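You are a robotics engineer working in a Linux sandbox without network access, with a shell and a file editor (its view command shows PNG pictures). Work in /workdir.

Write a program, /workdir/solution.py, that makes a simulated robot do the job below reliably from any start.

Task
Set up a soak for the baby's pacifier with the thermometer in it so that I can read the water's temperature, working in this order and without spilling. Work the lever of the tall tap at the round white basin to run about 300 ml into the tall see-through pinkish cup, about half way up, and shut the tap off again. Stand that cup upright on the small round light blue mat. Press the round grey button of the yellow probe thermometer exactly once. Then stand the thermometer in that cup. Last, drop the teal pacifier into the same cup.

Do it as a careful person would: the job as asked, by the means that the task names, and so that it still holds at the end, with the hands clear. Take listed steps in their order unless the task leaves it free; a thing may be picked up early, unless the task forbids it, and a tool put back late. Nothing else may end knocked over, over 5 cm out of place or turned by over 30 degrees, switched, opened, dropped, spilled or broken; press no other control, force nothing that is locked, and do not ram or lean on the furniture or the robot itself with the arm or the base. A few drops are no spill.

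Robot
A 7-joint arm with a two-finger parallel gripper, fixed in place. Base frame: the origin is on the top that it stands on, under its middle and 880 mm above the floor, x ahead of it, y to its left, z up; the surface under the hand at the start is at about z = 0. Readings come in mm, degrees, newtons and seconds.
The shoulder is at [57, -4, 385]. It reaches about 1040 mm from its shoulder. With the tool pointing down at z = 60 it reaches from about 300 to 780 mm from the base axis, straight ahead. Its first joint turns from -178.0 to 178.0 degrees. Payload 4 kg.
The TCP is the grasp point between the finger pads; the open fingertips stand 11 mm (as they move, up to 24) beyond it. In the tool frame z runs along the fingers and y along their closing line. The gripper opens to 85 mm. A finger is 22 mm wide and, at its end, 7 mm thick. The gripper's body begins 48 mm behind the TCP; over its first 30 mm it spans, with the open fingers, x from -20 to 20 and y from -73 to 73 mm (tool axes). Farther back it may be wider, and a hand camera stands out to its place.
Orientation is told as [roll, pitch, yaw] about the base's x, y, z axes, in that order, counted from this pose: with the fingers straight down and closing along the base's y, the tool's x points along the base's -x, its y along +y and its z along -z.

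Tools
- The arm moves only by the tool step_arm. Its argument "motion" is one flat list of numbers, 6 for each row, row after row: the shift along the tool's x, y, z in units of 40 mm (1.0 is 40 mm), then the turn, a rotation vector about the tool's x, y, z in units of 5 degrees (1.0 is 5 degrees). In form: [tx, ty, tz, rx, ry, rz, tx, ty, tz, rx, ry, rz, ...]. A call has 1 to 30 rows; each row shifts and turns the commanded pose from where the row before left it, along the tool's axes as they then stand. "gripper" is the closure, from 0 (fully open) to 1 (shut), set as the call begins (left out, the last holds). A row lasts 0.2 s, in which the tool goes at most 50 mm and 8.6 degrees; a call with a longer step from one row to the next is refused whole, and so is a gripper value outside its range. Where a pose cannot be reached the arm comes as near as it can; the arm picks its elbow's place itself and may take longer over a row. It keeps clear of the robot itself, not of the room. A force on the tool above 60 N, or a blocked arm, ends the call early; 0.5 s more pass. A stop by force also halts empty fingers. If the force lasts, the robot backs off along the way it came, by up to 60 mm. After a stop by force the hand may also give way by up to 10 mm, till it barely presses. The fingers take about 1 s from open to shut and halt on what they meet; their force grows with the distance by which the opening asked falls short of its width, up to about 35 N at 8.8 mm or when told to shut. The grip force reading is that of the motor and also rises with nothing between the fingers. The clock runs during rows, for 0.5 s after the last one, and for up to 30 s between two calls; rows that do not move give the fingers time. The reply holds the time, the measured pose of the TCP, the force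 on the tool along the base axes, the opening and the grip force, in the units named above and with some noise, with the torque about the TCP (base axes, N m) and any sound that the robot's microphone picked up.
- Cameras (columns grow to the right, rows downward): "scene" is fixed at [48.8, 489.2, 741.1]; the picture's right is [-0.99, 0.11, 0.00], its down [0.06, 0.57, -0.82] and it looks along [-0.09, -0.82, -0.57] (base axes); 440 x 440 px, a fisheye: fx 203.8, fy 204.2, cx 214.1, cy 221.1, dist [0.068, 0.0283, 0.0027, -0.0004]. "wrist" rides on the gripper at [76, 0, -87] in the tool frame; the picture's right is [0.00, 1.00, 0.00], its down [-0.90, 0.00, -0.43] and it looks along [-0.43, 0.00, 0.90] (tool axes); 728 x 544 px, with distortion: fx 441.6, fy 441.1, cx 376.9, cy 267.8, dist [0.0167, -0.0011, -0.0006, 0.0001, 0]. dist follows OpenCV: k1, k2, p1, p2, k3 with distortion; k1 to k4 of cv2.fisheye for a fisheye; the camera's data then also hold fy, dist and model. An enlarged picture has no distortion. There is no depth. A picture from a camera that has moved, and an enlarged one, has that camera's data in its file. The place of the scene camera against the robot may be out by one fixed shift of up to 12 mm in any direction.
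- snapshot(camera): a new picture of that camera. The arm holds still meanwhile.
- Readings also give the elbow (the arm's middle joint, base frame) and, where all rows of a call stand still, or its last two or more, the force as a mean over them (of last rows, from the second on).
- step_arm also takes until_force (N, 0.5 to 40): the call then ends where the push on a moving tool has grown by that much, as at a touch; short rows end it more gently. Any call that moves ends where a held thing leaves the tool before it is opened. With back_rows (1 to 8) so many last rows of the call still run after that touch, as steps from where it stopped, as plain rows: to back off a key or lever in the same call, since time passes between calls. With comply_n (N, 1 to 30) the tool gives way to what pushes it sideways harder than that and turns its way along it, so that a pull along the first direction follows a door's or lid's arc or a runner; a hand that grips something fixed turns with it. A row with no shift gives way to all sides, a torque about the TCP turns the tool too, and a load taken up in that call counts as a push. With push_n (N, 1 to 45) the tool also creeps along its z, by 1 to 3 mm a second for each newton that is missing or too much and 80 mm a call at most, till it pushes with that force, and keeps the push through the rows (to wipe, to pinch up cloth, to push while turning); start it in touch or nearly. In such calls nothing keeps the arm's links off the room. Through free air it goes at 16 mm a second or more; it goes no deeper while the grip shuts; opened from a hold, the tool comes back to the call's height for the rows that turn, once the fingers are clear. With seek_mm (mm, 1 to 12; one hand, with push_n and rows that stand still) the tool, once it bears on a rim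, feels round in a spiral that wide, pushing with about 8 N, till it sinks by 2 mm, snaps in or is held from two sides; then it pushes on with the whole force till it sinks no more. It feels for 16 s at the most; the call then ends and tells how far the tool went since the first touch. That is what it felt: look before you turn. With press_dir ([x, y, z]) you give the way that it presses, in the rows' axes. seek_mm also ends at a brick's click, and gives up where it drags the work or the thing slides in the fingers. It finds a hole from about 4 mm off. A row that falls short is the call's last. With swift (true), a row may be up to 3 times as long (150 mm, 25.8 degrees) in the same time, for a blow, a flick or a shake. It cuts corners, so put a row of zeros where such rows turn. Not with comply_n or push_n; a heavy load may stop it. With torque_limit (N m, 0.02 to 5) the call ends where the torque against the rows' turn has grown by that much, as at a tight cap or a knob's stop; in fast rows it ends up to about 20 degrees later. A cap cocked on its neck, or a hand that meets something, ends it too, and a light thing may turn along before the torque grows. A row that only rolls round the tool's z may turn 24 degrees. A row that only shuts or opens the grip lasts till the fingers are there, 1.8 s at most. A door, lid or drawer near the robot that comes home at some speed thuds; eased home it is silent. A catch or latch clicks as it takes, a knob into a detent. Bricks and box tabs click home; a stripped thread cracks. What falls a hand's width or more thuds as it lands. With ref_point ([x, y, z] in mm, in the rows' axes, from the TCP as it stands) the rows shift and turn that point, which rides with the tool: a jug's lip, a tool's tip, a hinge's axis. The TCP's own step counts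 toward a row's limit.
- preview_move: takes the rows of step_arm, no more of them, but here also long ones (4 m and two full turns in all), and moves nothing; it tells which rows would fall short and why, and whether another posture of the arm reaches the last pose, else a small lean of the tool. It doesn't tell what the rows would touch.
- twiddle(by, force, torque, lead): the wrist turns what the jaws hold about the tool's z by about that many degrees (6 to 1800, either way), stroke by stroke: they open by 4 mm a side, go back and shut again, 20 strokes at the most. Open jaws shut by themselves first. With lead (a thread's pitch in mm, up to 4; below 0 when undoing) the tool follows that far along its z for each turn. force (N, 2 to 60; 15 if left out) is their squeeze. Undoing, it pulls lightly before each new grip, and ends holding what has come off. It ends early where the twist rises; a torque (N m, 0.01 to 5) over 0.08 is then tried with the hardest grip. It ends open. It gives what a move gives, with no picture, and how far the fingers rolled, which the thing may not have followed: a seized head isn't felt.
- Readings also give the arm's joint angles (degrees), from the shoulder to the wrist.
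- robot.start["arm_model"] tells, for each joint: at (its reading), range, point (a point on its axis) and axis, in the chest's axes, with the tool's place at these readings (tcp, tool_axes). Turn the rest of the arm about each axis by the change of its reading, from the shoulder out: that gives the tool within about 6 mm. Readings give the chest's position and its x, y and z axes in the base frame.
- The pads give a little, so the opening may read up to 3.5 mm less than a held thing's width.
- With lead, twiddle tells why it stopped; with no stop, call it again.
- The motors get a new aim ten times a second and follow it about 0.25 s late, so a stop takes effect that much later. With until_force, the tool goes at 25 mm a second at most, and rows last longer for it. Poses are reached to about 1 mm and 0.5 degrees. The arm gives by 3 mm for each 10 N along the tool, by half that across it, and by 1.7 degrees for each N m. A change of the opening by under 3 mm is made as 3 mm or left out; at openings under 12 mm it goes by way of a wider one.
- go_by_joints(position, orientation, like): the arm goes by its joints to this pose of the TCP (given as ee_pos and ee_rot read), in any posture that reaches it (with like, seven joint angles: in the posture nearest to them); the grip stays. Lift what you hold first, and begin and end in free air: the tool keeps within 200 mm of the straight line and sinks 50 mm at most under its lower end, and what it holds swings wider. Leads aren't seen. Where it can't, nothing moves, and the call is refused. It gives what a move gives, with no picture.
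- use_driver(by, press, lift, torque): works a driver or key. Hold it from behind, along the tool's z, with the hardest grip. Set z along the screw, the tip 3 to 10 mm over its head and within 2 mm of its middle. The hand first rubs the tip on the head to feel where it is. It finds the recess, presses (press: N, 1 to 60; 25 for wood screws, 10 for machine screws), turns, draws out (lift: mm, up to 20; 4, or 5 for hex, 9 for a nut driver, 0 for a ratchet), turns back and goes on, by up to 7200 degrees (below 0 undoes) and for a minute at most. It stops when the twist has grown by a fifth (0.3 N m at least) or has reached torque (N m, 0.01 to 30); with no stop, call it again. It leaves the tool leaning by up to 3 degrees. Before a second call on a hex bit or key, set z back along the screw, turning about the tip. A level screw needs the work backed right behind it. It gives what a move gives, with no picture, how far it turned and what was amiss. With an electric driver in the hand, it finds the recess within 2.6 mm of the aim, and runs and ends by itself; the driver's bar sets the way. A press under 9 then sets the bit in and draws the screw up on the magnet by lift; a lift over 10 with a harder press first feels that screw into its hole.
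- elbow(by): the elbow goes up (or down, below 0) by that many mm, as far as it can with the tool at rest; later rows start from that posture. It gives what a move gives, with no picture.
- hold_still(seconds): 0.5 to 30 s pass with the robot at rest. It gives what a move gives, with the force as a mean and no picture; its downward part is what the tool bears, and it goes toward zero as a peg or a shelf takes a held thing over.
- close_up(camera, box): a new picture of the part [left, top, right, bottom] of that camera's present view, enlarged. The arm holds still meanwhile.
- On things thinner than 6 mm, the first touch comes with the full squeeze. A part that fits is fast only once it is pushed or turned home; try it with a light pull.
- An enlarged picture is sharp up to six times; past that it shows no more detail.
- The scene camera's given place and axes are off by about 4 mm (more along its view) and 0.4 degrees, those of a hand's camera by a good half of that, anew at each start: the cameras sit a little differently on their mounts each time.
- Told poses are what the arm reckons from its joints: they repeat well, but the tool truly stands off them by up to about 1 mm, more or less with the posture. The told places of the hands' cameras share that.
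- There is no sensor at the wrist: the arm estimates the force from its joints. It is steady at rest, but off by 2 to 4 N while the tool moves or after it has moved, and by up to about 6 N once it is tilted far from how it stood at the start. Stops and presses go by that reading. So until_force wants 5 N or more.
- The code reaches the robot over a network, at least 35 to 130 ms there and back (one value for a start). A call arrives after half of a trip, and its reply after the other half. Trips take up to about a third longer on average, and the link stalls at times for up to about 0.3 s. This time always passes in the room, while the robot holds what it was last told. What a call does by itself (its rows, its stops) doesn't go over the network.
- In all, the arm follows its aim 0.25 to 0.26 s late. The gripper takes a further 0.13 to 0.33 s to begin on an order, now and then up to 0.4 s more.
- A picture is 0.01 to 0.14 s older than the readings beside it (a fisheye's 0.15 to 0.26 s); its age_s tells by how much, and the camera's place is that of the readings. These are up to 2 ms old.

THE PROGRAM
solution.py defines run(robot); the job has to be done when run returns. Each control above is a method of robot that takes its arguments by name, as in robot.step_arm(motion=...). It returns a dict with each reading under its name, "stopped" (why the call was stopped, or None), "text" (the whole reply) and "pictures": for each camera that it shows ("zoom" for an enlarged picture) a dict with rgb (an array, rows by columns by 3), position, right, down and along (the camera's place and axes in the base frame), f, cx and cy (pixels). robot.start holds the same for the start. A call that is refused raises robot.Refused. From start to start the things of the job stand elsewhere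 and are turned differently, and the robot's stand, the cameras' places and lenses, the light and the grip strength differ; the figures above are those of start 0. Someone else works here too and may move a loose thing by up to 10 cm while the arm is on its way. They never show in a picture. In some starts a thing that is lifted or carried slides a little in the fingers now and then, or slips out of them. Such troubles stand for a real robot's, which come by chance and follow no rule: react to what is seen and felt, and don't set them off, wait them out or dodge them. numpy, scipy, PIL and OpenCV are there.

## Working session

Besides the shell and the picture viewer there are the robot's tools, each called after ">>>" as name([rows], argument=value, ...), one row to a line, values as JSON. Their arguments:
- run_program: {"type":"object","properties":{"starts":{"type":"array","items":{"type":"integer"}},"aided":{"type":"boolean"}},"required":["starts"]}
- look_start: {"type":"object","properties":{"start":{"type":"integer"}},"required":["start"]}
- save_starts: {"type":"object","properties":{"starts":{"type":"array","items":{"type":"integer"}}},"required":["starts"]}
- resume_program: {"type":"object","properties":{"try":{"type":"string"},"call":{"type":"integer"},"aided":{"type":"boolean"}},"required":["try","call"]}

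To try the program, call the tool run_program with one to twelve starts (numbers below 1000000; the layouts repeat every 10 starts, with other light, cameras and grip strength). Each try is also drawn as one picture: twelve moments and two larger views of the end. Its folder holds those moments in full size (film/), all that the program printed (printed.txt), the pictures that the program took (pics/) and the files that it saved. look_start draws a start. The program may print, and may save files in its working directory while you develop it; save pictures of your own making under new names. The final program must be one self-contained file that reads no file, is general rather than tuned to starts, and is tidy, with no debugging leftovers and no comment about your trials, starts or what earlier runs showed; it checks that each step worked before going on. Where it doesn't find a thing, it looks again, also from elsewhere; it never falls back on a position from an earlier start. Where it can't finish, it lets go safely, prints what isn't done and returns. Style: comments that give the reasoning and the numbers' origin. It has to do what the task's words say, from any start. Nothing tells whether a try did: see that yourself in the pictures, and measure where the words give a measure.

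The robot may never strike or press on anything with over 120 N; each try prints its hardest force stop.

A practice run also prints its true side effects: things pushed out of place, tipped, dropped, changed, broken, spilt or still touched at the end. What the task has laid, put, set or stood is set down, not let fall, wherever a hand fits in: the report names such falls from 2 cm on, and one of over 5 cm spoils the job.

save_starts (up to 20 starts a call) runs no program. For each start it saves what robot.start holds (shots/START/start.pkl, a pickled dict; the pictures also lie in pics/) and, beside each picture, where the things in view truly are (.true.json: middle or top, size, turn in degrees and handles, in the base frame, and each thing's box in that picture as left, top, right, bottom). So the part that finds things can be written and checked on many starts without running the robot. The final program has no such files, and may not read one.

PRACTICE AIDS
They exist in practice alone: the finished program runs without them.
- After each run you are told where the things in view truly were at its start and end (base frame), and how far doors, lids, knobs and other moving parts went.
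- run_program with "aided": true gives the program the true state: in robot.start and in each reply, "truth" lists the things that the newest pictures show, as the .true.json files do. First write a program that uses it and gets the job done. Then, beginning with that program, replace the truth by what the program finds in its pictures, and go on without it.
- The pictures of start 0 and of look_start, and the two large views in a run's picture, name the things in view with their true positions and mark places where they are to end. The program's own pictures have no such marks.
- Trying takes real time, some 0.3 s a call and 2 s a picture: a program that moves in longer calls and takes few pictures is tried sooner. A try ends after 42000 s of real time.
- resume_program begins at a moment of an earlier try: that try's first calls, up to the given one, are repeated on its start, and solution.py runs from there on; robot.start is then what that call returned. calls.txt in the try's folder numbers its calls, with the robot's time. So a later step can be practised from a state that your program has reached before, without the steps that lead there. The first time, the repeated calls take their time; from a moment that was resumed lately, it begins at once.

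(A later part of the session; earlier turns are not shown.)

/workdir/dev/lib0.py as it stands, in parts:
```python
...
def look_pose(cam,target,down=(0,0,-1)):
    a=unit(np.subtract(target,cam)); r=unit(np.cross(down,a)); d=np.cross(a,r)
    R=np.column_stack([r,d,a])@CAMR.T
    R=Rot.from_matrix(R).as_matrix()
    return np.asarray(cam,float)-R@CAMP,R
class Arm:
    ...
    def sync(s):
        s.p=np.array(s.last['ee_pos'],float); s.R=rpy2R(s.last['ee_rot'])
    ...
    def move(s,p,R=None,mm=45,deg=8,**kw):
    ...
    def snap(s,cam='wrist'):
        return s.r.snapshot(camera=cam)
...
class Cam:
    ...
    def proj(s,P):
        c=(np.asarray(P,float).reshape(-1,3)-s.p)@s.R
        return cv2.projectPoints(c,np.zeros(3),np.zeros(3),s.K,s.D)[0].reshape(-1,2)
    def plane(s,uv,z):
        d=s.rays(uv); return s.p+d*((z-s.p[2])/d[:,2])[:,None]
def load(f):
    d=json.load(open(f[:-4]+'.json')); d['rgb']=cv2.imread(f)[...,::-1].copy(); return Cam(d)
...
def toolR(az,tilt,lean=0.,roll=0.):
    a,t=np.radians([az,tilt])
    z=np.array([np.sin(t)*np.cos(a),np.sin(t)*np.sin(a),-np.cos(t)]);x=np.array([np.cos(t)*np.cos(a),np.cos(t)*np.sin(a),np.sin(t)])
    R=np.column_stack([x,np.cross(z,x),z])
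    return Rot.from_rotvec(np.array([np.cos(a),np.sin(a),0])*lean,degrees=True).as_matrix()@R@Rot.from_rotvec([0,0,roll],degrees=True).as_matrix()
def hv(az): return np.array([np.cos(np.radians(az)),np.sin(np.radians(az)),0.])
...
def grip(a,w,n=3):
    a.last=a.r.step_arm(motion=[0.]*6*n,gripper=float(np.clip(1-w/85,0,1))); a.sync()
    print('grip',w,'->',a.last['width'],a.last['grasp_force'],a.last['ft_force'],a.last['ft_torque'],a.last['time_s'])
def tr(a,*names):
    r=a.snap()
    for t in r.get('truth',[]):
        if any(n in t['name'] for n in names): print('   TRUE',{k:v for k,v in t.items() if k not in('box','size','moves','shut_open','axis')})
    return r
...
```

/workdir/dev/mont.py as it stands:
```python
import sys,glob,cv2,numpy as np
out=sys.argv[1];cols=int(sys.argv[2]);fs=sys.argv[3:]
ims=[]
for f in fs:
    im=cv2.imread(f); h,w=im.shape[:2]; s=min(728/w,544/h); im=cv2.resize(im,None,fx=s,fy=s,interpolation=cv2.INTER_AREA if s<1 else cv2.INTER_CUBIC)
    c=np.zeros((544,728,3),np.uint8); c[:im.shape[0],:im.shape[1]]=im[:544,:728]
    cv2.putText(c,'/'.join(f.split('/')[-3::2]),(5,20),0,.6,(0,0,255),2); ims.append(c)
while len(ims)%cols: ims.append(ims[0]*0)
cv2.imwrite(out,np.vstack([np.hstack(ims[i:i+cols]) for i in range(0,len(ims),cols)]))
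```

>>> resume_program(try="runs/004_start0", call=1, aided=true)

```text
start 0: the program ran to its end; ended at 41 s after 20 calls; force stops 0; side effects: none; picture: runs/007_start0/film.png
truly, at the start (base frame, mm): measuring cup middle [739.0, 50.0, 68.0], turned -91.0 degrees; drip mat middle [627.0, -34.0, 2.0], turned -73.0 degrees; probe thermometer start button middle [333.0, -18.0, 16.0], slid to -0.0 (shut 0.0, open 2.0); probe thermometer middle [274.0, -62.0, 7.0], turned -143.0 degrees; pacifier middle [681.0, -234.0, 17.0], turned 180.0 degrees
truly, at the end (base frame, mm): measuring cup middle [901.0, -276.0, 80.0], turned -102.0 degrees; drip mat middle [627.0, -34.0, 2.0], turned -73.0 degrees; probe thermometer middle [274.0, -62.0, 7.0], turned -143.0 degrees; pacifier middle [681.0, -234.0, 17.0], turned 180.0 degrees; counter tap middle [866.0, -480.0, 152.0], turned to 0.0 degrees (shut 0.0, open 45.0); automatic soap dispenser middle [615.0, -369.0, 85.0], turned 180.0 degrees; rinse cup middle [1100.0, 30.0, 35.0], turned -90.0 degrees; gold bangle middle [520.0, -225.0, 9.0], turned 180.0 degrees
truly, parts that move: probe thermometer start button slides from 0 (shut) to 2 (open) mm: -0 at the start, -0 to -0 on the way, -0 at the end; counter tap turns from 0 (shut) to 45 (open) degrees: 0 at the start, 0 to 0 on the way, 0 at the end
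RUE {'name': 'measuring cup', 'centre': [740.0, 49.0, 98.0], 'yaw': -87.0, 'tilt': 1, 'foot_top_z': [30.0, 166.0]}
   TRUE {'name': 'rinse cup', 'centre': [1100.0, 30.0, 35.0], 'yaw': -90.0, 'tilt': 0, 'foot_top_z': [0.0, 70.0]}
grip 0 -> 8.8 34.5 [0.3, -0.1, -1.0] [0.11, -0.13, -0.01] 19.4
move [739.  94. 277.] [   7.   38. -176.] err 1.5 [22.3, 38.0, 14.5, 91.7, 14.2, 15.3, -24.4] [1.0, 1.2, 0.6] 21.0
   TRUE {'name': 'measuring cup', 'centre': [740.0, 48.0, 217.0], 'yaw': -87.0, 'tilt': 0, 'foot_top_z': [149.0, 285.0]}
   TRUE {'name': 'rinse cup', 'centre': [1100.0, 30.0, 35.0], 'yaw': -90.0, 'tilt': 0, 'foot_top_z': [0.0, 70.0]}
move [ 822. -172.  277.] [  7.  38. 169.] err 1.1 [-7.3, 48.2, 5.1, 69.5, 9.7, 25.1, -10.9] [0.0, -0.8, -0.2] 23.9
   TRUE {'name': 'measuring cup', 'centre': [812.0, -217.0, 217.0], 'yaw': -102.0, 'tilt': 0, 'foot_top_z': [149.0, 285.0]}
   TRUE {'name': 'rinse cup', 'centre': [1100.0, 30.0, 35.0], 'yaw': -90.0, 'tilt': 0, 'foot_top_z': [0.0, 70.0]}
move [ 912. -232.  187.] [  7.  38. 169.] err 0.9 [-13.0, 69.7, 1.3, 39.0, 7.9, 33.5, -4.9] [0.9, -0.5, 0.8] 31.0
   TRUE {'name': 'measuring cup', 'centre': [902.0, -277.0, 127.0], 'yaw': -102.0, 'tilt': 0, 'foot_top_z': [59.0, 195.0]}
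   TRUE {'name': 'rinse cup', 'centre': [1100.0, 30.0, 35.0], 'yaw': -90.0, 'tilt': 0, 'foot_top_z': [0.0, 70.0]}
STOP stopped in row 20: the force on the tool changed by as much as was asked; the commanded pose now lies on the row's line, as far along as the tool got
move [ 912. -232.  127.] [  7.  38. 169.] err 12.6 [-12.7, 73.2, 2.2, 40.1, 8.0, 28.9, -5.9] [-0.9, -1.4, 2.9] 35.7
   TRUE {'name': 'measuring cup', 'centre': [902.0, -276.0, 80.0], 'yaw': -102.0, 'tilt': 0, 'foot_top_z': [12.0, 148.0]}
   TRUE {'name': 'rinse cup', 'centre': [1100.0, 30.0, 35.0], 'yaw': -90.0, 'tilt': 0, 'foot_top_z': [0.0, 70.0]}
grip 36 -> 36.4 0.0 [-0.2, -0.2, 3.4] [0.17, 0.23, 0.05] 38.8
   TRUE {'name': 'measuring cup', 'centre': [901.0, -276.0, 80.0], 'yaw': -102.0, 'tilt': 0, 'foot_top_z': [12.0, 147.0]}
   TRUE {'name': 'rinse cup', 'centre': [1100.0, 30.0, 35.0], 'yaw': -90.0, 'tilt': 0, 'foot_top_z': [0.0, 70.0]}
move [ 901. -231.  208.] [  7.  38. 169.] err 0.8 [-13.0, 66.3, 1.7, 42.7, 7.7, 33.6, -5.0] [0.5, 1.3, 3.0] 40.6
   TRUE {'name': 'measuring cup', 'centre': [901.0, -276.0, 80.0], 'yaw': -102.0, 'tilt': 0, 'foot_top_z': [12.0, 147.0]}
   TRUE {'name': 'rinse cup', 'centre': [1100.0, 30.0, 35.0], 'yaw': -90.0, 'tilt': 0, 'foot_top_z': [0.0, 70.0]}
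```

```bash
cd /workdir/dev; grep -v rinse ../runs/007_start0/printed.txt | head -12; cat ../runs/007_start0/calls.txt | tail -3; ls ../runs/007_start0/pics/*wrist.png; python3 mont.py /tmp/m.png 2 $(ls ../runs/007_start0/pics/*wrist.png | sed -n '1p;3p;7p;9p')
```

```text
move [739.  94. 207.] [   7.   38. -176.] err 1.2 [24.7, 45.2, 18.1, 94.7, 14.8, 5.9, -28.2] [0.8, 0.8, 1.4] 10.1
38.4
move [739.  94. 127.] [   7.   38. -176.] err 1.3 [26.7, 54.5, 21.2, 95.4, 12.3, -3.5, -30.1] [0.5, -0.8, 4.5] 13.8
   TRUE {'name': 'measuring cup', 'centre': [739.0, 50.0, 68.0], 'yaw': -91.0, 'tilt': 0, 'foot_top_z': [0.0, 135.0]}
grip 0 -> 8.8 34.7 [0.5, -0.7, 4.4] [-0.05, 0.19, 0.3] 16.6
   TRUE {'name': 'measuring cup', 'centre': [741.0, 48.0, 68.0], 'yaw': -87.0, 'tilt': 1, 'foot_top_z': [0.0, 136.0]}
move [739.  94. 157.] [   7.   38. -176.] err 0.8 [26.2, 50.8, 20.3, 95.7, 13.0, -0.4, -29.1] [0.4, -0.1, -0.9] 18.1
   TRUE {'name': 'measuring cup', 'centre': [740.0, 49.0, 98.0], 'yaw': -87.0, 'tilt': 1, 'foot_top_z': [30.0, 166.0]}
grip 0 -> 8.8 34.5 [0.3, -0.1, -1.0] [0.11, -0.13, -0.01] 19.4
move [739.  94. 277.] [   7.   38. -176.] err 1.5 [22.3, 38.0, 14.5, 91.7, 14.2, 15.3, -24.4] [1.0, 1.2, 0.6] 21.0
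   TRUE {'name': 'measuring cup', 'centre': [740.0, 48.0, 217.0], 'yaw': -87.0, 'tilt': 0, 'foot_top_z': [149.0, 285.0]}
move [ 822. -172.  277.] [  7.  38. 169.] err 1.1 [-7.3, 48.2, 5.1, 69.5, 9.7, 25.1, -10.9] [0.0, -0.8, -0.2] 23.9
19 38.9 s snapshot
20 40.6 s step_arm
21 40.7 s snapshot
../runs/007_start0/pics/006_wrist.png
../runs/007_start0/pics/008_wrist.png
../runs/007_start0/pics/010_wrist.png
../runs/007_start0/pics/014_wrist.png
../runs/007_start0/pics/016_wrist.png
../runs/007_start0/pics/019_wrist.png
../runs/007_start0/pics/021_wrist.png
../runs/007_start0/pics/024_wrist.png
../runs/007_start0/pics/026_wrist.png
```

View /tmp/m.png

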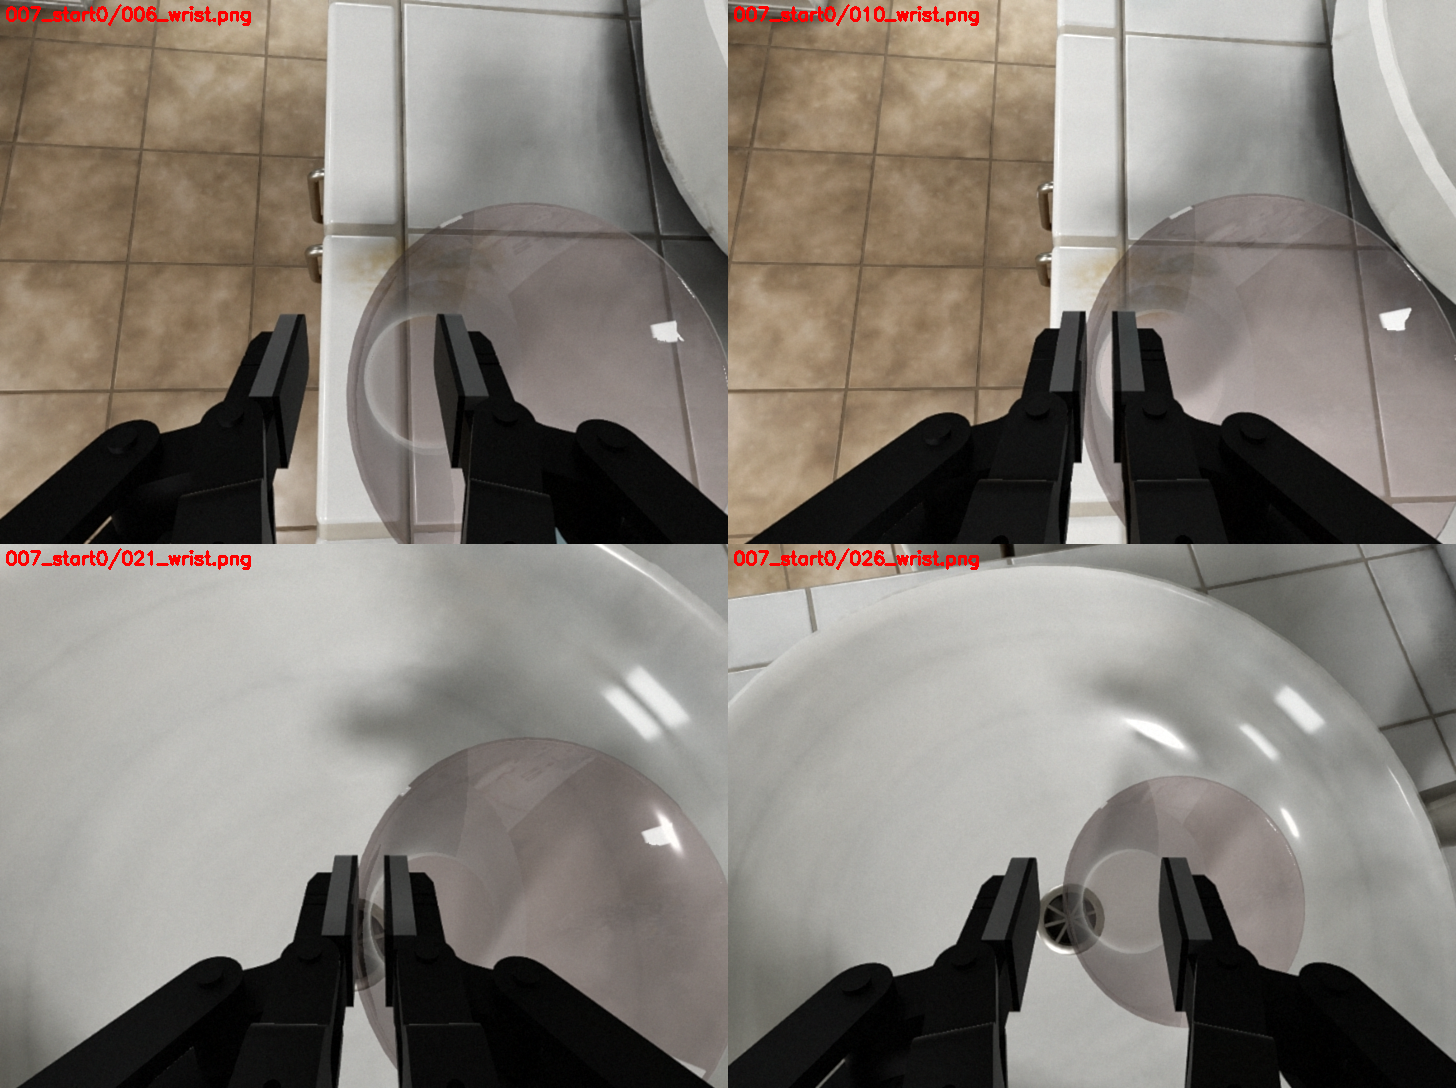

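```bash
cd /workdir/dev; cat >> lib0.py <<'E'
def arc(a,piv,axis,deg,n,hold=0,back=None,**kw):
    rows=[];p0,R0_=a.p.copy(),a.R.copy()
    seq=[deg*(k+1)/n for k in range(n)]+[deg]*hold
    if back is not None: seq+=[deg+(back-deg)*(k+1)/n for k in range(n)]
    p,R=p0,R0_
    for d in seq:
        Q=Rot.from_rotvec(np.array(axis,float)*d,degrees=True).as_matrix()
        p1,R1=piv+Q@(p0-piv),Q@R0_
        rows+=list(R.T@(p1-p)/40)+list(Rot.from_matrix(R.T@R1).as_rotvec(degrees=True)/5);p,R=p1,R1
    a.last=a.r.step_arm(motion=[float(x) for x in rows],**kw);a.sync()
    print('arc',deg,a.p,a.last['ft_force'],a.last['ft_torque'],a.last['width'],a.last['time_s'],a.last['stopped'],[l for l in a.last['text'].split('\n')[11:]])
E
cat > e1.py <<'E'
def run(robot):
    a=Arm(robot)
    a.move([800,-230,280],toolR(-20,45))
    R=toolR(-25,62); P=np.array([864,-480,203.]); p=P-12*R[:,2]
    a.move(p-90*R[:,2],R,gripper=0.5); tr(a,'tap')
    a.move(p,R,mm=15,until_force=8); tr(a,'tap')
    grip(a,6,5); tr(a,'tap','measuring')
    piv=np.array([864,-480,135.])
    for i in range(4):
        arc(a,piv,(-1,0,0),5,2); r=tr(a,'tap','measuring'); print(r['text'])
        print(robot.hold_still(seconds=1)['text'].split('\n')[11:])
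    robot.snapshot(camera='scene')
    arc(a,piv,(-1,0,0),-20,4); tr(a,'tap','measuring')
    arc(a,piv,(-1,0,0),-2,2); tr(a,'tap','measuring')
    grip(a,42,4)
    a.move(p-90*R[:,2],R); tr(a,'tap')
    for cam,tg in [((700,-260,380),(900,-276,90)),((680,-200,300),(900,-276,90)),((800,-260,420),(900,-276,90))]:
        a.move(*look_pose(cam,tg)); tr(a,'measuring')
        zoom(a,np.array(tg,float),90)
def zoom(a,P,half):
    c=Cam(a.snap()['pictures']['wrist']); u,v=c.proj(P)[0]
    h=half*441/np.linalg.norm(c.p-P)
    a.r.close_up(camera='wrist',box=[int(max(0,u-h*1.33)),int(max(0,v-h)),int(min(727,u+h*1.33)),int(min(543,v+h))])
E
cat lib0.py e1.py > ../solution.py
```

```text
(no output)
```

>>> resume_program(try="runs/007_start0", call=20, aided=true)

```text
start 0: the program ran to its end; ended at 78 s after 39 calls; force stops 0; side effects: none; picture: runs/008_start0/film.png
truly, at the start (base frame, mm): measuring cup middle [739.0, 50.0, 68.0], turned -91.0 degrees; drip mat middle [627.0, -34.0, 2.0], turned -73.0 degrees; probe thermometer start button middle [333.0, -18.0, 16.0], slid to -0.0 (shut 0.0, open 2.0); probe thermometer middle [274.0, -62.0, 7.0], turned -143.0 degrees; pacifier middle [681.0, -234.0, 17.0], turned 180.0 degrees
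truly, at the end (base frame, mm): measuring cup middle [901.0, -276.0, 80.0], turned -102.0 degrees; drip mat middle [627.0, -34.0, 2.0], turned -73.0 degrees; probe thermometer middle [274.0, -62.0, 7.0], turned -143.0 degrees; pacifier middle [681.0, -234.0, 17.0], turned 180.0 degrees; counter tap middle [866.0, -480.0, 152.0], turned to 0.0 degrees (shut 0.0, open 45.0); automatic soap dispenser middle [615.0, -369.0, 85.0], turned 180.0 degrees; gold bangle middle [520.0, -225.0, 9.0], turned 180.0 degrees; jewelry dish middle [480.0, -225.0, 7.0], turned 180.0 degrees
truly, parts that move: probe thermometer start button slides from 0 (shut) to 2 (open) mm: -0 at the start, -0 to -0 on the way, -0 at the end; counter tap turns from 0 (shut) to 45 (open) degrees: 0 at the start, 0 to 20.9 on the way, 0 at the end; ultrasonic cleaner lid turns from 0 (shut) to 105 (open) degrees: -0 at the start, -0 to -0 on the way, -0 at the end
['chest axes: [[1.0, 0.0, 0.0001], [0.0, 1.0, 0.0], [-0.0001, 0.0, 1.0]]']
arc 5 [ 855.4 -449.6  202.6] [-0.3, 1.3, 4.0] [0.33, -0.21, 0.28] 11.6 61.1 None ['chest axes: [[1.0, 0.0, 0.0001], [0.0, 1.0, 0.0], [-0.0001, 0.0, 1.0]]']
   TRUE {'name': 'measuring cup', 'centre': [901.0, -276.0, 80.0], 'yaw': -102.0, 'tilt': 0, 'foot_top_z': [12.0, 147.0]}
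   TRUE {'name': 'counter tap', 'centre': [866.0, -474.0, 151.0], 'handles': [[860.0, -455.0, 200.0]], 'pivot': [870.0, -480.0, 135.0], 'now': 20.9}
taken
['chest axes: [[1.0, 0.0, 0.0001], [0.0, 1.0, 0.0], [-0.0001, 0.0, 1.0]]']
arc -20 [ 855.4 -474.6  208.7] [1.2, 4.5, 0.7] [0.06, -0.24, 0.11] 11.6 64.5 None ['chest axes: [[1.0, -0.0001, 0.0001], [0.0001, 1.0, 0.0], [-0.0001, 0.0, 1.0]]']
   TRUE {'name': 'measuring cup', 'centre': [901.0, -276.0, 80.0], 'yaw': -102.0, 'tilt': 0, 'foot_top_z': [12.0, 147.0]}
   TRUE {'name': 'counter tap', 'centre': [866.0, -480.0, 152.0], 'handles': [[860.0, -479.0, 205.0]], 'pivot': [870.0, -480.0, 135.0], 'now': 1.1}
arc -2 [ 855.4 -476.   208.8] [0.4, 6.3, 1.5] [-0.49, -0.21, 0.05] 11.6 65.8 None ['chest axes: [[1.0, 0.0, 0.0001], [0.0, 1.0, -0.0001], [-0.0001, 0.0001, 1.0]]']
   TRUE {'name': 'measuring cup', 'centre': [901.0, -276.0, 80.0], 'yaw': -102.0, 'tilt': 0, 'foot_top_z': [12.0, 147.0]}
   TRUE {'name': 'counter tap', 'centre': [866.0, -480.0, 152.0], 'handles': [[860.0, -480.0, 205.0]], 'pivot': [870.0, -480.0, 135.0], 'now': -0.0}
grip 42 -> 42.3 0.1 [0.6, 1.0, 0.1] [-0.09, -0.07, -0.01] 69.6
move [ 782. -442.  251.] [  0.  62. 155.] err 3.3 [-39.5, 57.5, -8.9, 77.1, 17.9, -15.9, -6.2] [0.0, -0.9, 1.3] 71.0
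   TRUE {'name': 'counter tap', 'centre': [866.0, -480.0, 152.0], 'handles': [[860.0, -480.0, 205.0]], 'pivot': [870.0, -480.0, 135.0], 'now': 0.0}
move [ 738. -263.  271.] [  0.  60. 175.] err 1.3 [-44.6, 47.5, -22.3, 100.2, 32.1, -22.7, -3.5] [0.6, -0.5, 3.0] 72.7
   TRUE {'name': 'measuring cup', 'centre': [901.0, -276.0, 80.0], 'yaw': -102.0, 'tilt': 0, 'foot_top_z': [12.0, 147.0]}
move [ 738. -220.  202.] [ -0.  74. 161.] err 0.8 [-25.2, 60.1, -10.8, 110.3, -2.1, -63.5, 10.1] [0.2, -1.2, 2.3] 74.6
   TRUE {'name': 'measuring cup', 'centre': [901.0, -276.0, 80.0], 'yaw': -102.0, 'tilt': 0, 'foot_top_z': [12.0, 147.0]}
move [ 803. -260.  305.] [  0.  43. 171.] err 0.4 [-31.5, 47.5, -16.7, 70.9, 4.9, 21.1, 11.9] [0.8, -0.8, 2.1] 77.4
   TRUE {'name': 'measuring cup', 'centre': [901.0, -276.0, 80.0], 'yaw': -102.0, 'tilt': 0, 'foot_top_z': [12.0, 147.0]}
```

```bash
cd /workdir/dev; grep -v "measuring\|^taken\|^\['chest" ../runs/008_start0/printed.txt | cut -c1-170 | head -20; ls ../runs/008_start0/pics/*.png | xargs -n1 basename | tr '\n' ' '; P=../runs/008_start0/pics; python3 mont.py /tmp/m.png 3 $(ls $P/*wrist.png | sed -n '1p;3p;7p') $P/*zoom.png
```

```text
move [ 800. -230.  280.] [  0.  45. 160.] err 0.5 [-15.7, 45.3, 1.7, 80.4, 6.0, 9.0, -8.8] [-0.6, -0.2, 0.8] 42.6
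move [ 782. -442.  251.] [  0.  62. 155.] err 2.1 [-39.3, 57.0, -9.4, 77.8, 14.7, -15.8, -3.0] [1.9, -1.6, 1.2] 45.0
   TRUE {'name': 'counter tap', 'centre': [866.0, -480.0, 152.0], 'handles': [[860.0, -480.0, 205.0]], 'pivot': [870.0, -480.0, 135.0], 'now': 0.0}
move [ 854. -476.  209.] [  0.  62. 155.] err 0.7 [-39.2, 70.9, -14.7, 54.0, 19.0, -5.2, -2.3] [-0.7, -1.1, 2.4] 49.3
   TRUE {'name': 'counter tap', 'centre': [866.0, -480.0, 152.0], 'handles': [[860.0, -480.0, 205.0]], 'pivot': [870.0, -480.0, 135.0], 'now': 0.0}
grip 6 -> 11.6 21.4 [-0.7, 0.3, 2.6] [0.13, -0.01, 0.25] 51.7
   TRUE {'name': 'counter tap', 'centre': [866.0, -480.0, 152.0], 'handles': [[860.0, -479.0, 205.0]], 'pivot': [870.0, -480.0, 135.0], 'now': 1.0}
arc 5 [ 855.1 -468.8  207.8] [-0.2, 0.0, 2.9] [0.5, 0.1, 0.48] 11.6 52.8 None ['chest axes: [[1.0, 0.0, 0.0], [0.0, 1.0, 0.0], [0.0, 0.0, 1.0]]']
   TRUE {'name': 'counter tap', 'centre': [866.0, -479.0, 152.0], 'handles': [[860.0, -473.0, 205.0]], 'pivot': [870.0, -480.0, 135.0], 'now': 5.5}
arc 5 [ 855.2 -462.2  206.6] [-1.2, -0.2, 3.3] [0.43, 0.01, 0.56] 11.6 55.5 None ['chest axes: [[1.0, 0.0, 0.0], [0.0, 1.0, 0.0], [0.0, 0.0, 1.0]]']
   TRUE {'name': 'counter tap', 'centre': [866.0, -477.0, 151.0], 'handles': [[860.0, -467.0, 204.0]], 'pivot': [870.0, -480.0, 135.0], 'now': 10.7}
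arc 5 [ 855.2 -456.1  205.1] [-1.1, 0.0, 4.0] [0.48, -0.15, 0.43] 11.6 58.3 None ['chest axes: [[1.0, 0.0, 0.0], [0.0, 1.0, 0.0], [0.0, 0.0, 1.0]]']
   TRUE {'name': 'counter tap', 'centre': [866.0, -476.0, 151.0], 'handles': [[860.0, -462.0, 203.0]], 'pivot': [870.0, -480.0, 135.0], 'now': 15.4}
arc 5 [ 855.4 -449.6  202.6] [-0.3, 1.3, 4.0] [0.33, -0.21, 0.28] 11.6 61.1 None ['chest axes: [[1.0, 0.0, 0.0001], [0.0, 1.0, 0.0], [-0.0001, 0.0, 1.0]]']
   TRUE {'name': 'counter tap', 'centre': [866.0, -474.0, 151.0], 'handles': [[860.0, -455.0, 200.0]], 'pivot': [870.0, -480.0, 135.0], 'now': 20.9}
arc -20 [ 855.4 -474.6  208.7] [1.2, 4.5, 0.7] [0.06, -0.24, 0.11] 11.6 64.5 None ['chest axes: [[1.0, -0.0001, 0.0001], [0.0001, 1.0, 0.0], [-0.0001, 0.0, 1.0]]']
   TRUE {'name': 'counter tap', 'centre': [866.0, -480.0, 152.0], 'handles': [[860.0, -479.0, 205.0]], 'pivot': [870.0, -480.0, 135.0], 'now': 1.1}
arc -2 [ 855.4 -476.   208.8] [0.4, 6.3, 1.5] [-0.49, -0.21, 0.05] 11.6 65.8 None ['chest axes: [[1.0, 0.0, 0.0001], [0.0, 1.0, -0.0001], [-0.0001, 0.0001, 1.0]]']
   TRUE {'name': 'counter tap', 'centre': [866.0, -480.0, 152.0], 'handles': [[860.0, -480.0, 205.0]], 'pivot': [870.0, -480.0, 135.0], 'now': -0.0}
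grip 42 -> 42.3 0.1 [0.6, 1.0, 0.1] [-0.09, -0.07, -0.01] 69.6
030_wrist.png 032_wrist.png 035_wrist.png 037_wrist.png 040_wrist.png 044_wrist.png 047_wrist.png 050_scene.png 052_wrist.png 054_wrist.png 058_wrist.png 060_wrist.png 061_wrist.png 062_zoom.png 065_wrist.png 066_wrist.png 067_zoom.png 069_wrist.png 070_wrist.png 071_zoom.png 
```

View /tmp/m.png

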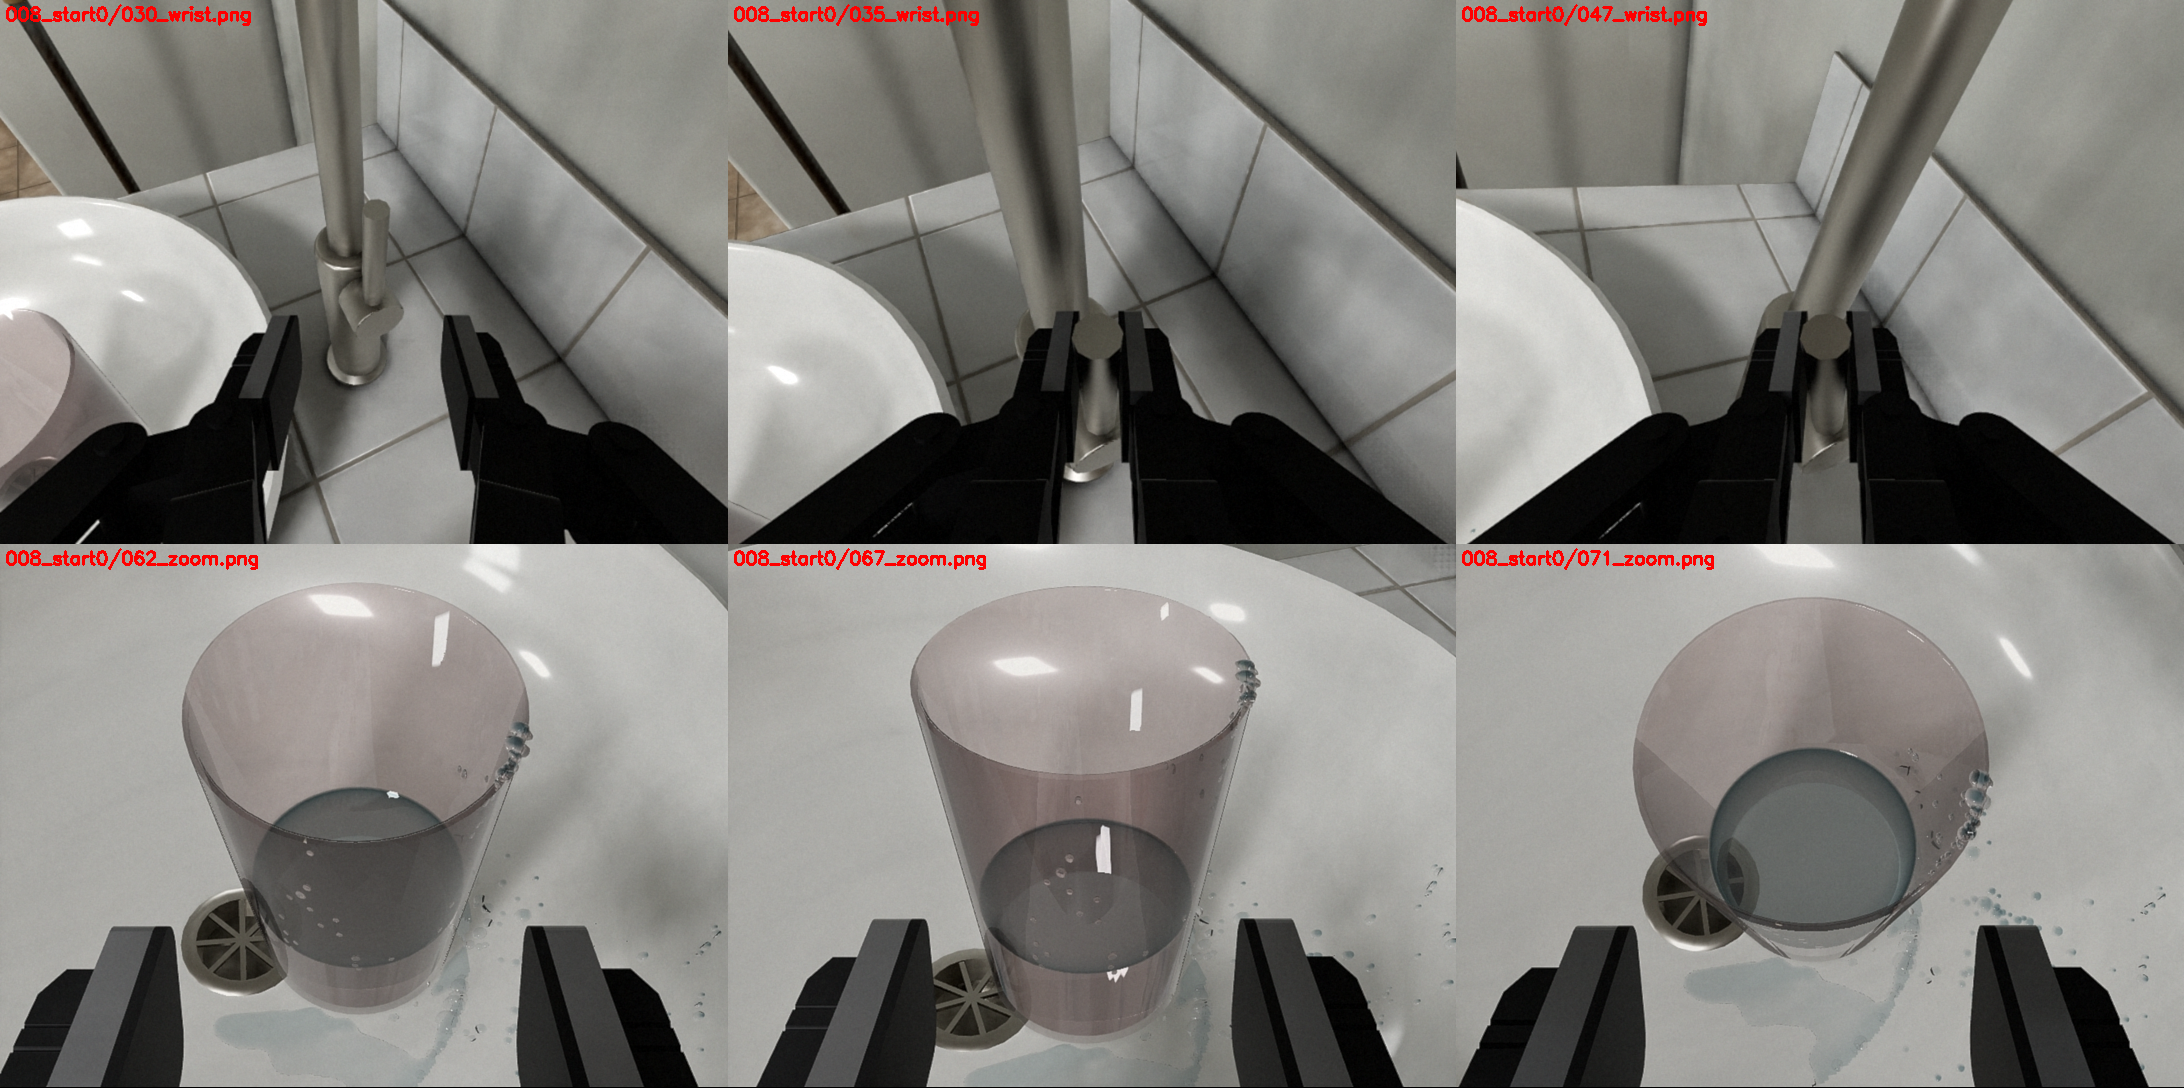

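```bash
cd /workdir/dev; python3 - <<'E'
exec(open('/workdir/dev/lib0.py').read())
c=load('/workdir/runs/008_start0/pics/067_zoom.png')
for z in (50,55,60,65,70): print(z,c.plane(np.array([(1085,819),(1085,973),(978,895),(1192,895)])-[728,544],z)[:,:2].ravel())
print(c.plane(np.array([(1246,678)])-[728,544],147))
E
cat > e1.py <<'E'
def cup_pose(c,az,tilt=38,side=1):
    return np.array(c,float)+side*44.5*hv(az+90)+[0,0,127],toolR(az,tilt,-side*5.7)
def zoom(a,P,half):
    c=Cam(a.snap()['pictures']['wrist']); u,v=c.proj(P)[0]
    h=half*441/np.linalg.norm(c.p-P)
    a.r.close_up(camera='wrist',box=[int(max(0,u-h*1.33)),int(max(0,v-h)),int(min(727,u+h*1.33)),int(min(543,v+h))])
def run(robot):
    a=Arm(robot)
    p,R=cup_pose((899,-300,60),-15)
    a.move(p,R,mm=20); tr(a,'cup')
    a.move(p-[0,0,60],R,mm=3,until_force=6); tr(a,'measuring')
    grip(a,36,5); tr(a,'measuring')
    a.move(a.p+[-10,0,70],R,mm=15); tr(a,'measuring')
    a.move([800,-230,280],toolR(-20,45))
    R=toolR(-25,62); P=np.array([864,-480.5,203.]); p=P-12*R[:,2]
    a.move(p-90*R[:,2],R,gripper=0.5)
    a.move(p,R,mm=15)
    grip(a,6,5); tr(a,'tap')
    piv=np.array([864,-480,135.])
    arc(a,piv,(-1,0,0),13,2); r=tr(a,'tap')
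    p1,R1=a.p.copy(),a.R.copy()
    grip(a,42,3)
    a.move(p1-70*R[:,2],R1)
    a.move(*look_pose((720,-330,340),(900,-300,200)))
    for i in range(3):
        print(tr(a,'tap')['time_s']); print(robot.hold_still(seconds=1)['text'])
    zoom(a,np.array((900,-300,230.)),130)
    a.move(p1-70*R[:,2],R1); a.move(p1,R1); grip(a,6,3);tr(a,'tap')
    arc(a,piv,(-1,0,0),-15,3); tr(a,'tap')
    grip(a,42,4)
    a.move(p-90*R[:,2],R); tr(a,'tap')
    for cam,tg in [((720,-280,380),(900,-300,90))]:
        a.move(*look_pose(cam,tg)); tr(a,'measuring')
        zoom(a,np.array(tg,float),90)
E
cat lib0.py e1.py > ../solution.py; cat ../runs/007_start0/calls.txt | sed -n 12,15p
```

```text
50 [ 941.5 -286.7  869.  -262.5  915.3 -237.2  890.1 -310.3]
55 [ 936.2 -285.   865.2 -261.3  910.6 -236.5  885.9 -308.2]
60 [ 931.  -283.3  861.4 -260.1  905.9 -235.8  881.7 -306. ]
65 [ 925.7 -281.6  857.6 -258.9  901.1 -235.1  877.5 -303.8]
70 [ 920.5 -279.9  853.8 -257.6  896.4 -234.4  873.3 -301.6]
[[ 882.  -316.7  147. ]]
12 23.9 s step_arm
13 24.0 s snapshot
14 31.0 s step_arm
15 31.1 s snapshot
```

>>> resume_program(try="runs/007_start0", call=13, aided=true)

```text
start 0: the program crashed; ended at 51 s after 19 calls; force stops 0; side effects: none; picture: runs/009_start0/film.png
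truly, at the start (base frame, mm): measuring cup middle [739.0, 50.0, 68.0], turned -91.0 degrees; drip mat middle [627.0, -34.0, 2.0], turned -73.0 degrees; probe thermometer start button middle [333.0, -18.0, 16.0], slid to -0.0 (shut 0.0, open 2.0); probe thermometer middle [274.0, -62.0, 7.0], turned -143.0 degrees; pacifier middle [681.0, -234.0, 17.0], turned 180.0 degrees
truly, at the end (base frame, mm): measuring cup middle [900.0, -303.0, 80.0], turned -103.0 degrees; drip mat middle [627.0, -34.0, 2.0], turned -73.0 degrees; probe thermometer middle [274.0, -62.0, 7.0], turned -143.0 degrees; pacifier middle [681.0, -234.0, 17.0], turned 180.0 degrees; counter tap middle [866.0, -476.0, 151.0], turned to 13.1 degrees (shut 0.0, open 45.0); automatic soap dispenser middle [615.0, -369.0, 85.0], turned 180.0 degrees; gold bangle middle [520.0, -225.0, 9.0], turned 180.0 degrees; battery charger middle [545.0, -515.0, 21.0], turned 180.0 degrees; jewelry dish middle [480.0, -225.0, 7.0], turned 180.0 degrees; ultrasonic cleaner lid middle [400.0, -414.0, 106.0], turned to -0.0 degrees (shut 0.0, open 105.0); silver brooch middle [440.0, -250.0, 11.0], turned 180.0 degrees; ultrasonic cleaner middle [400.0, -400.0, 50.0], turned 180.0 degrees
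truly, parts that move: probe thermometer start button slides from 0 (shut) to 2 (open) mm: -0 at the start, -0 to -0 on the way, -0 at the end; counter tap turns from 0 (shut) to 45 (open) degrees: 0 at the start, 0 to 13.1 on the way, 13.1 at the end; ultrasonic cleaner lid turns from 0 (shut) to 105 (open) degrees: -0 at the start, -0 to -0 on the way, -0 at the end
tool changed by as much as was asked; the commanded pose now lies on the row's line, as far along as the tool got
move [ 911. -257.  127.] [  7.  38. 169.] err 13.0 [-15.3, 74.8, 0.3, 36.1, 7.7, 31.2, -2.8] [0.8, -0.9, 2.4] 31.1
   TRUE {'name': 'measuring cup', 'centre': [902.0, -302.0, 80.0], 'yaw': -102.0, 'tilt': 0, 'foot_top_z': [12.0, 148.0]}
grip 36 -> 36.4 0.0 [0.8, -0.8, 1.3] [0.08, 0.17, 0.33] 33.4
   TRUE {'name': 'measuring cup', 'centre': [900.0, -303.0, 80.0], 'yaw': -103.0, 'tilt': 0, 'foot_top_z': [12.0, 147.0]}
move [ 902. -257.  210.] [  7.  38. 169.] err 1.5 [-15.7, 67.6, -0.2, 39.7, 7.4, 34.8, -1.8] [0.1, -0.9, 2.1] 35.2
   TRUE {'name': 'measuring cup', 'centre': [900.0, -303.0, 80.0], 'yaw': -103.0, 'tilt': 0, 'foot_top_z': [12.0, 147.0]}
move [ 800. -230.  280.] [  0.  45. 160.] err 0.5 [-15.0, 45.4, 2.5, 79.5, 5.7, 10.5, -9.3] [0.4, 1.2, 3.2] 37.4
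move [ 782. -442.  251.] [  0.  62. 155.] err 2.1 [-39.4, 57.2, -9.1, 77.6, 17.7, -16.4, -5.5] [-1.3, -0.9, 1.7] 39.7
move [ 854. -476.  209.] [  0.  62. 155.] err 1.7 [-38.9, 70.8, -13.8, 54.0, 21.1, -5.3, -5.6] [0.0, 0.8, 1.8] 42.5
grip 6 -> 11.6 21.0 [0.4, 1.5, 1.7] [0.25, -0.06, 0.41] 44.7
   TRUE {'name': 'counter tap', 'centre': [866.0, -480.0, 152.0], 'handles': [[860.0, -480.0, 205.0]], 'pivot': [870.0, -480.0, 135.0], 'now': 0.3}
arc 13 [ 854.9 -458.6  206.9] [0.2, 2.9, 4.6] [0.49, -0.13, 0.19] 11.6 45.9 None ['chest axes: [[1.0, 0.0, 0.0001], [0.0, 1.0, 0.0], [-0.0001, 0.0, 1.0]]']
   TRUE {'name': 'counter tap', 'centre': [866.0, -476.0, 151.0], 'handles': [[860.0, -464.0, 203.0]], 'pivot': [870.0, -480.0, 135.0], 'now': 13.1}
grip 42 -> 42.3 0.0 [1.2, -0.6, 2.3] [0.01, 0.11, 0.15] 48.2
move [ 799. -432.  240.] [ 27.  65. 179.] err 2.5 [-25.1, 60.4, 10.4, 79.6, 7.0, -28.1, -2.1] [1.1, -2.4, 2.3] 49.2
move [ 788. -319.  248.] [  -0.   78. -171.] err 1.0 [-46.7, 65.4, -11.5, 79.0, 67.3, -50.1, -28.1] [-0.8, -2.9, 1.6] 51.0
   TRUE {'name': 'counter tap', 'centre': [866.0, -476.0, 151.0], 'handles': [[860.0, -464.0, 203.0]], 'pivot': [870.0, -480.0, 135.0], 'now': 13.1}
Traceback (most recent call last):
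  File "solution.py", line 139, in run
    print(tr(a,'tap')['time_s']); print(robot.hold_still(seconds=1)['text'])
          ~~~~~~~~~~~^^^^^^^^^^
KeyError: 'time_s'
```

```bash
cd /workdir/dev; sed -i "s/print(tr(a,'tap')\['time_s'\]);/tr(a,'tap');/" e1.py; cat lib0.py e1.py > ../solution.py
```

```text
(no output)
```

>>> resume_program(try="runs/007_start0", call=13, aided=true)

```text
start 0: the program ran to its end; ended at 66 s after 39 calls; force stops 0; side effects: none; picture: runs/010_start0/film.png
truly, at the start (base frame, mm): measuring cup middle [739.0, 50.0, 68.0], turned -91.0 degrees; drip mat middle [627.0, -34.0, 2.0], turned -73.0 degrees; probe thermometer start button middle [333.0, -18.0, 16.0], slid to -0.0 (shut 0.0, open 2.0); probe thermometer middle [274.0, -62.0, 7.0], turned -143.0 degrees; pacifier middle [681.0, -234.0, 17.0], turned 180.0 degrees
truly, at the end (base frame, mm): measuring cup middle [899.0, -302.0, 80.0], turned -103.0 degrees; drip mat middle [627.0, -34.0, 2.0], turned -73.0 degrees; probe thermometer middle [274.0, -62.0, 7.0], turned -143.0 degrees; pacifier middle [681.0, -234.0, 17.0], turned 180.0 degrees; counter tap middle [866.0, -480.0, 152.0], turned to 0.0 degrees (shut 0.0, open 45.0); automatic soap dispenser middle [615.0, -369.0, 85.0], turned 180.0 degrees; gold bangle middle [520.0, -225.0, 9.0], turned 180.0 degrees; jewelry dish middle [480.0, -225.0, 7.0], turned 180.0 degrees; battery charger middle [545.0, -515.0, 21.0], turned 180.0 degrees; silver brooch middle [440.0, -250.0, 11.0], turned 180.0 degrees; ultrasonic cleaner lid middle [400.0, -414.0, 106.0], turned to -0.0 degrees (shut 0.0, open 105.0); ultrasonic cleaner middle [400.0, -400.0, 50.0], turned 180.0 degrees
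truly, parts that move: probe thermometer start button slides from 0 (shut) to 2 (open) mm: -0 at the start, -0 to -0 on the way, -0 at the end; counter tap turns from 0 (shut) to 45 (open) degrees: 0 at the start, 0 to 13.3 on the way, 0 at the end; ultrasonic cleaner lid turns from 0 (shut) to 105 (open) degrees: -0 at the start, -0 to -0 on the way, -0 at the end
1.8, -288.2, 559.1]
chest position: [0.0, 0.2, 384.9]
chest axes: [[1.0, 0.0, 0.0], [0.0, 1.0, 0.0], [0.0, 0.0, 1.0]]
   TRUE {'name': 'counter tap', 'centre': [866.0, -476.0, 151.0], 'handles': [[860.0, -464.0, 203.0]], 'pivot': [870.0, -480.0, 135.0], 'now': 13.3}
time_s: 52.0
ee_pos: [788.6, -318.4, 248.9]
ee_rot: [-1.0, 78.1, -171.6]
ft_force: [0.2, -1.8, 0.6]
mean force: [0.22, -1.81, 0.6]
ft_torque: [-0.09, 0.25, 0.32]
width: 42.3
grasp_force: 0.1
joint angles: [-48.0, 65.7, -13.6, 78.8, 68.9, -49.2, -28.2]
elbow: [311.8, -288.2, 559.1]
chest position: [0.0, 0.2, 384.9]
chest axes: [[1.0, 0.0, 0.0], [0.0, 1.0, 0.0], [0.0, 0.0, 1.0]]
   TRUE {'name': 'counter tap', 'centre': [866.0, -476.0, 151.0], 'handles': [[860.0, -464.0, 203.0]], 'pivot': [870.0, -480.0, 135.0], 'now': 13.3}
time_s: 53.8
ee_pos: [788.6, -318.4, 248.9]
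ee_rot: [-1.0, 78.1, -171.6]
ft_force: [0.2, -1.8, 0.5]
mean force: [0.19, -1.82, 0.6]
ft_torque: [-0.09, 0.24, 0.3]
width: 42.3
grasp_force: 0.0
joint angles: [-48.0, 65.7, -13.6, 78.8, 68.9, -49.2, -28.2]
elbow: [311.8, -288.2, 559.1]
chest position: [0.0, 0.2, 384.9]
chest axes: [[1.0, 0.0, 0.0], [0.0, 1.0, 0.0], [0.0, 0.0, 1.0]]
move [ 798. -432.  240.] [ 27.  66. 179.] err 0.9 [-23.3, 60.5, 14.0, 79.8, 10.5, -28.6, -8.6] [-0.5, -1.5, 1.4] 55.8
move [ 854. -458.  207.] [ 27.  66. 179.] err 1.2 [-23.7, 70.3, 14.0, 62.2, 8.7, -20.8, -9.4] [-0.5, -2.1, 1.8] 56.9
grip 6 -> 11.6 21.4 [-0.3, -2.6, 2.2] [0.24, 0.15, 0.57] 58.9
   TRUE {'name': 'counter tap', 'centre': [866.0, -476.0, 151.0], 'handles': [[860.0, -464.0, 203.0]], 'pivot': [870.0, -480.0, 135.0], 'now': 13.1}
arc -15 [ 855.1 -475.8  210.2] [-4.5, 3.3, 4.4] [-0.5, 0.3, 0.1] 12.1 60.2 None ['chest axes: [[1.0, 0.0, 0.0001], [0.0, 1.0, -0.0001], [-0.0001, 0.0001, 1.0]]']
   TRUE {'name': 'counter tap', 'centre': [866.0, -480.0, 152.0], 'handles': [[860.0, -480.0, 205.0]], 'pivot': [870.0, -480.0, 135.0], 'now': -0.0}
grip 42 -> 42.3 0.1 [-0.2, -0.6, 2.6] [0.06, 0.07, 0.1] 62.8
move [ 782. -442.  251.] [  0.  62. 155.] err 2.7 [-39.0, 57.3, -7.0, 77.3, 24.0, -16.9, -14.0] [0.9, -1.6, 0.7] 63.8
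   TRUE {'name': 'counter tap', 'centre': [866.0, -480.0, 152.0], 'handles': [[860.0, -480.0, 205.0]], 'pivot': [870.0, -480.0, 135.0], 'now': 0.0}
move [ 752. -284.  269.] [  0.  58. 174.] err 0.6 [-42.6, 48.0, -20.0, 94.2, 37.4, -16.1, -11.6] [0.5, -1.0, 0.3] 65.4
   TRUE {'name': 'measuring cup', 'centre': [899.0, -302.0, 80.0], 'yaw': -103.0, 'tilt': 0, 'foot_top_z': [12.0, 147.0]}
```

```bash
cd /workdir/dev; P=../runs/010_start0/pics; ls $P/*.png | xargs -n1 basename | tr '\n' ' '; python3 mont.py /tmp/m.png 3 $(ls $P/*wrist.png | sed -n '7p') $P/*zoom.png
```

```text
018_wrist.png 020_wrist.png 023_wrist.png 025_wrist.png 027_wrist.png 034_wrist.png 036_wrist.png 041_wrist.png 043_wrist.png 045_wrist.png 048_wrist.png 049_zoom.png 054_wrist.png 056_wrist.png 059_wrist.png 062_wrist.png 063_wrist.png 064_zoom.png 
```

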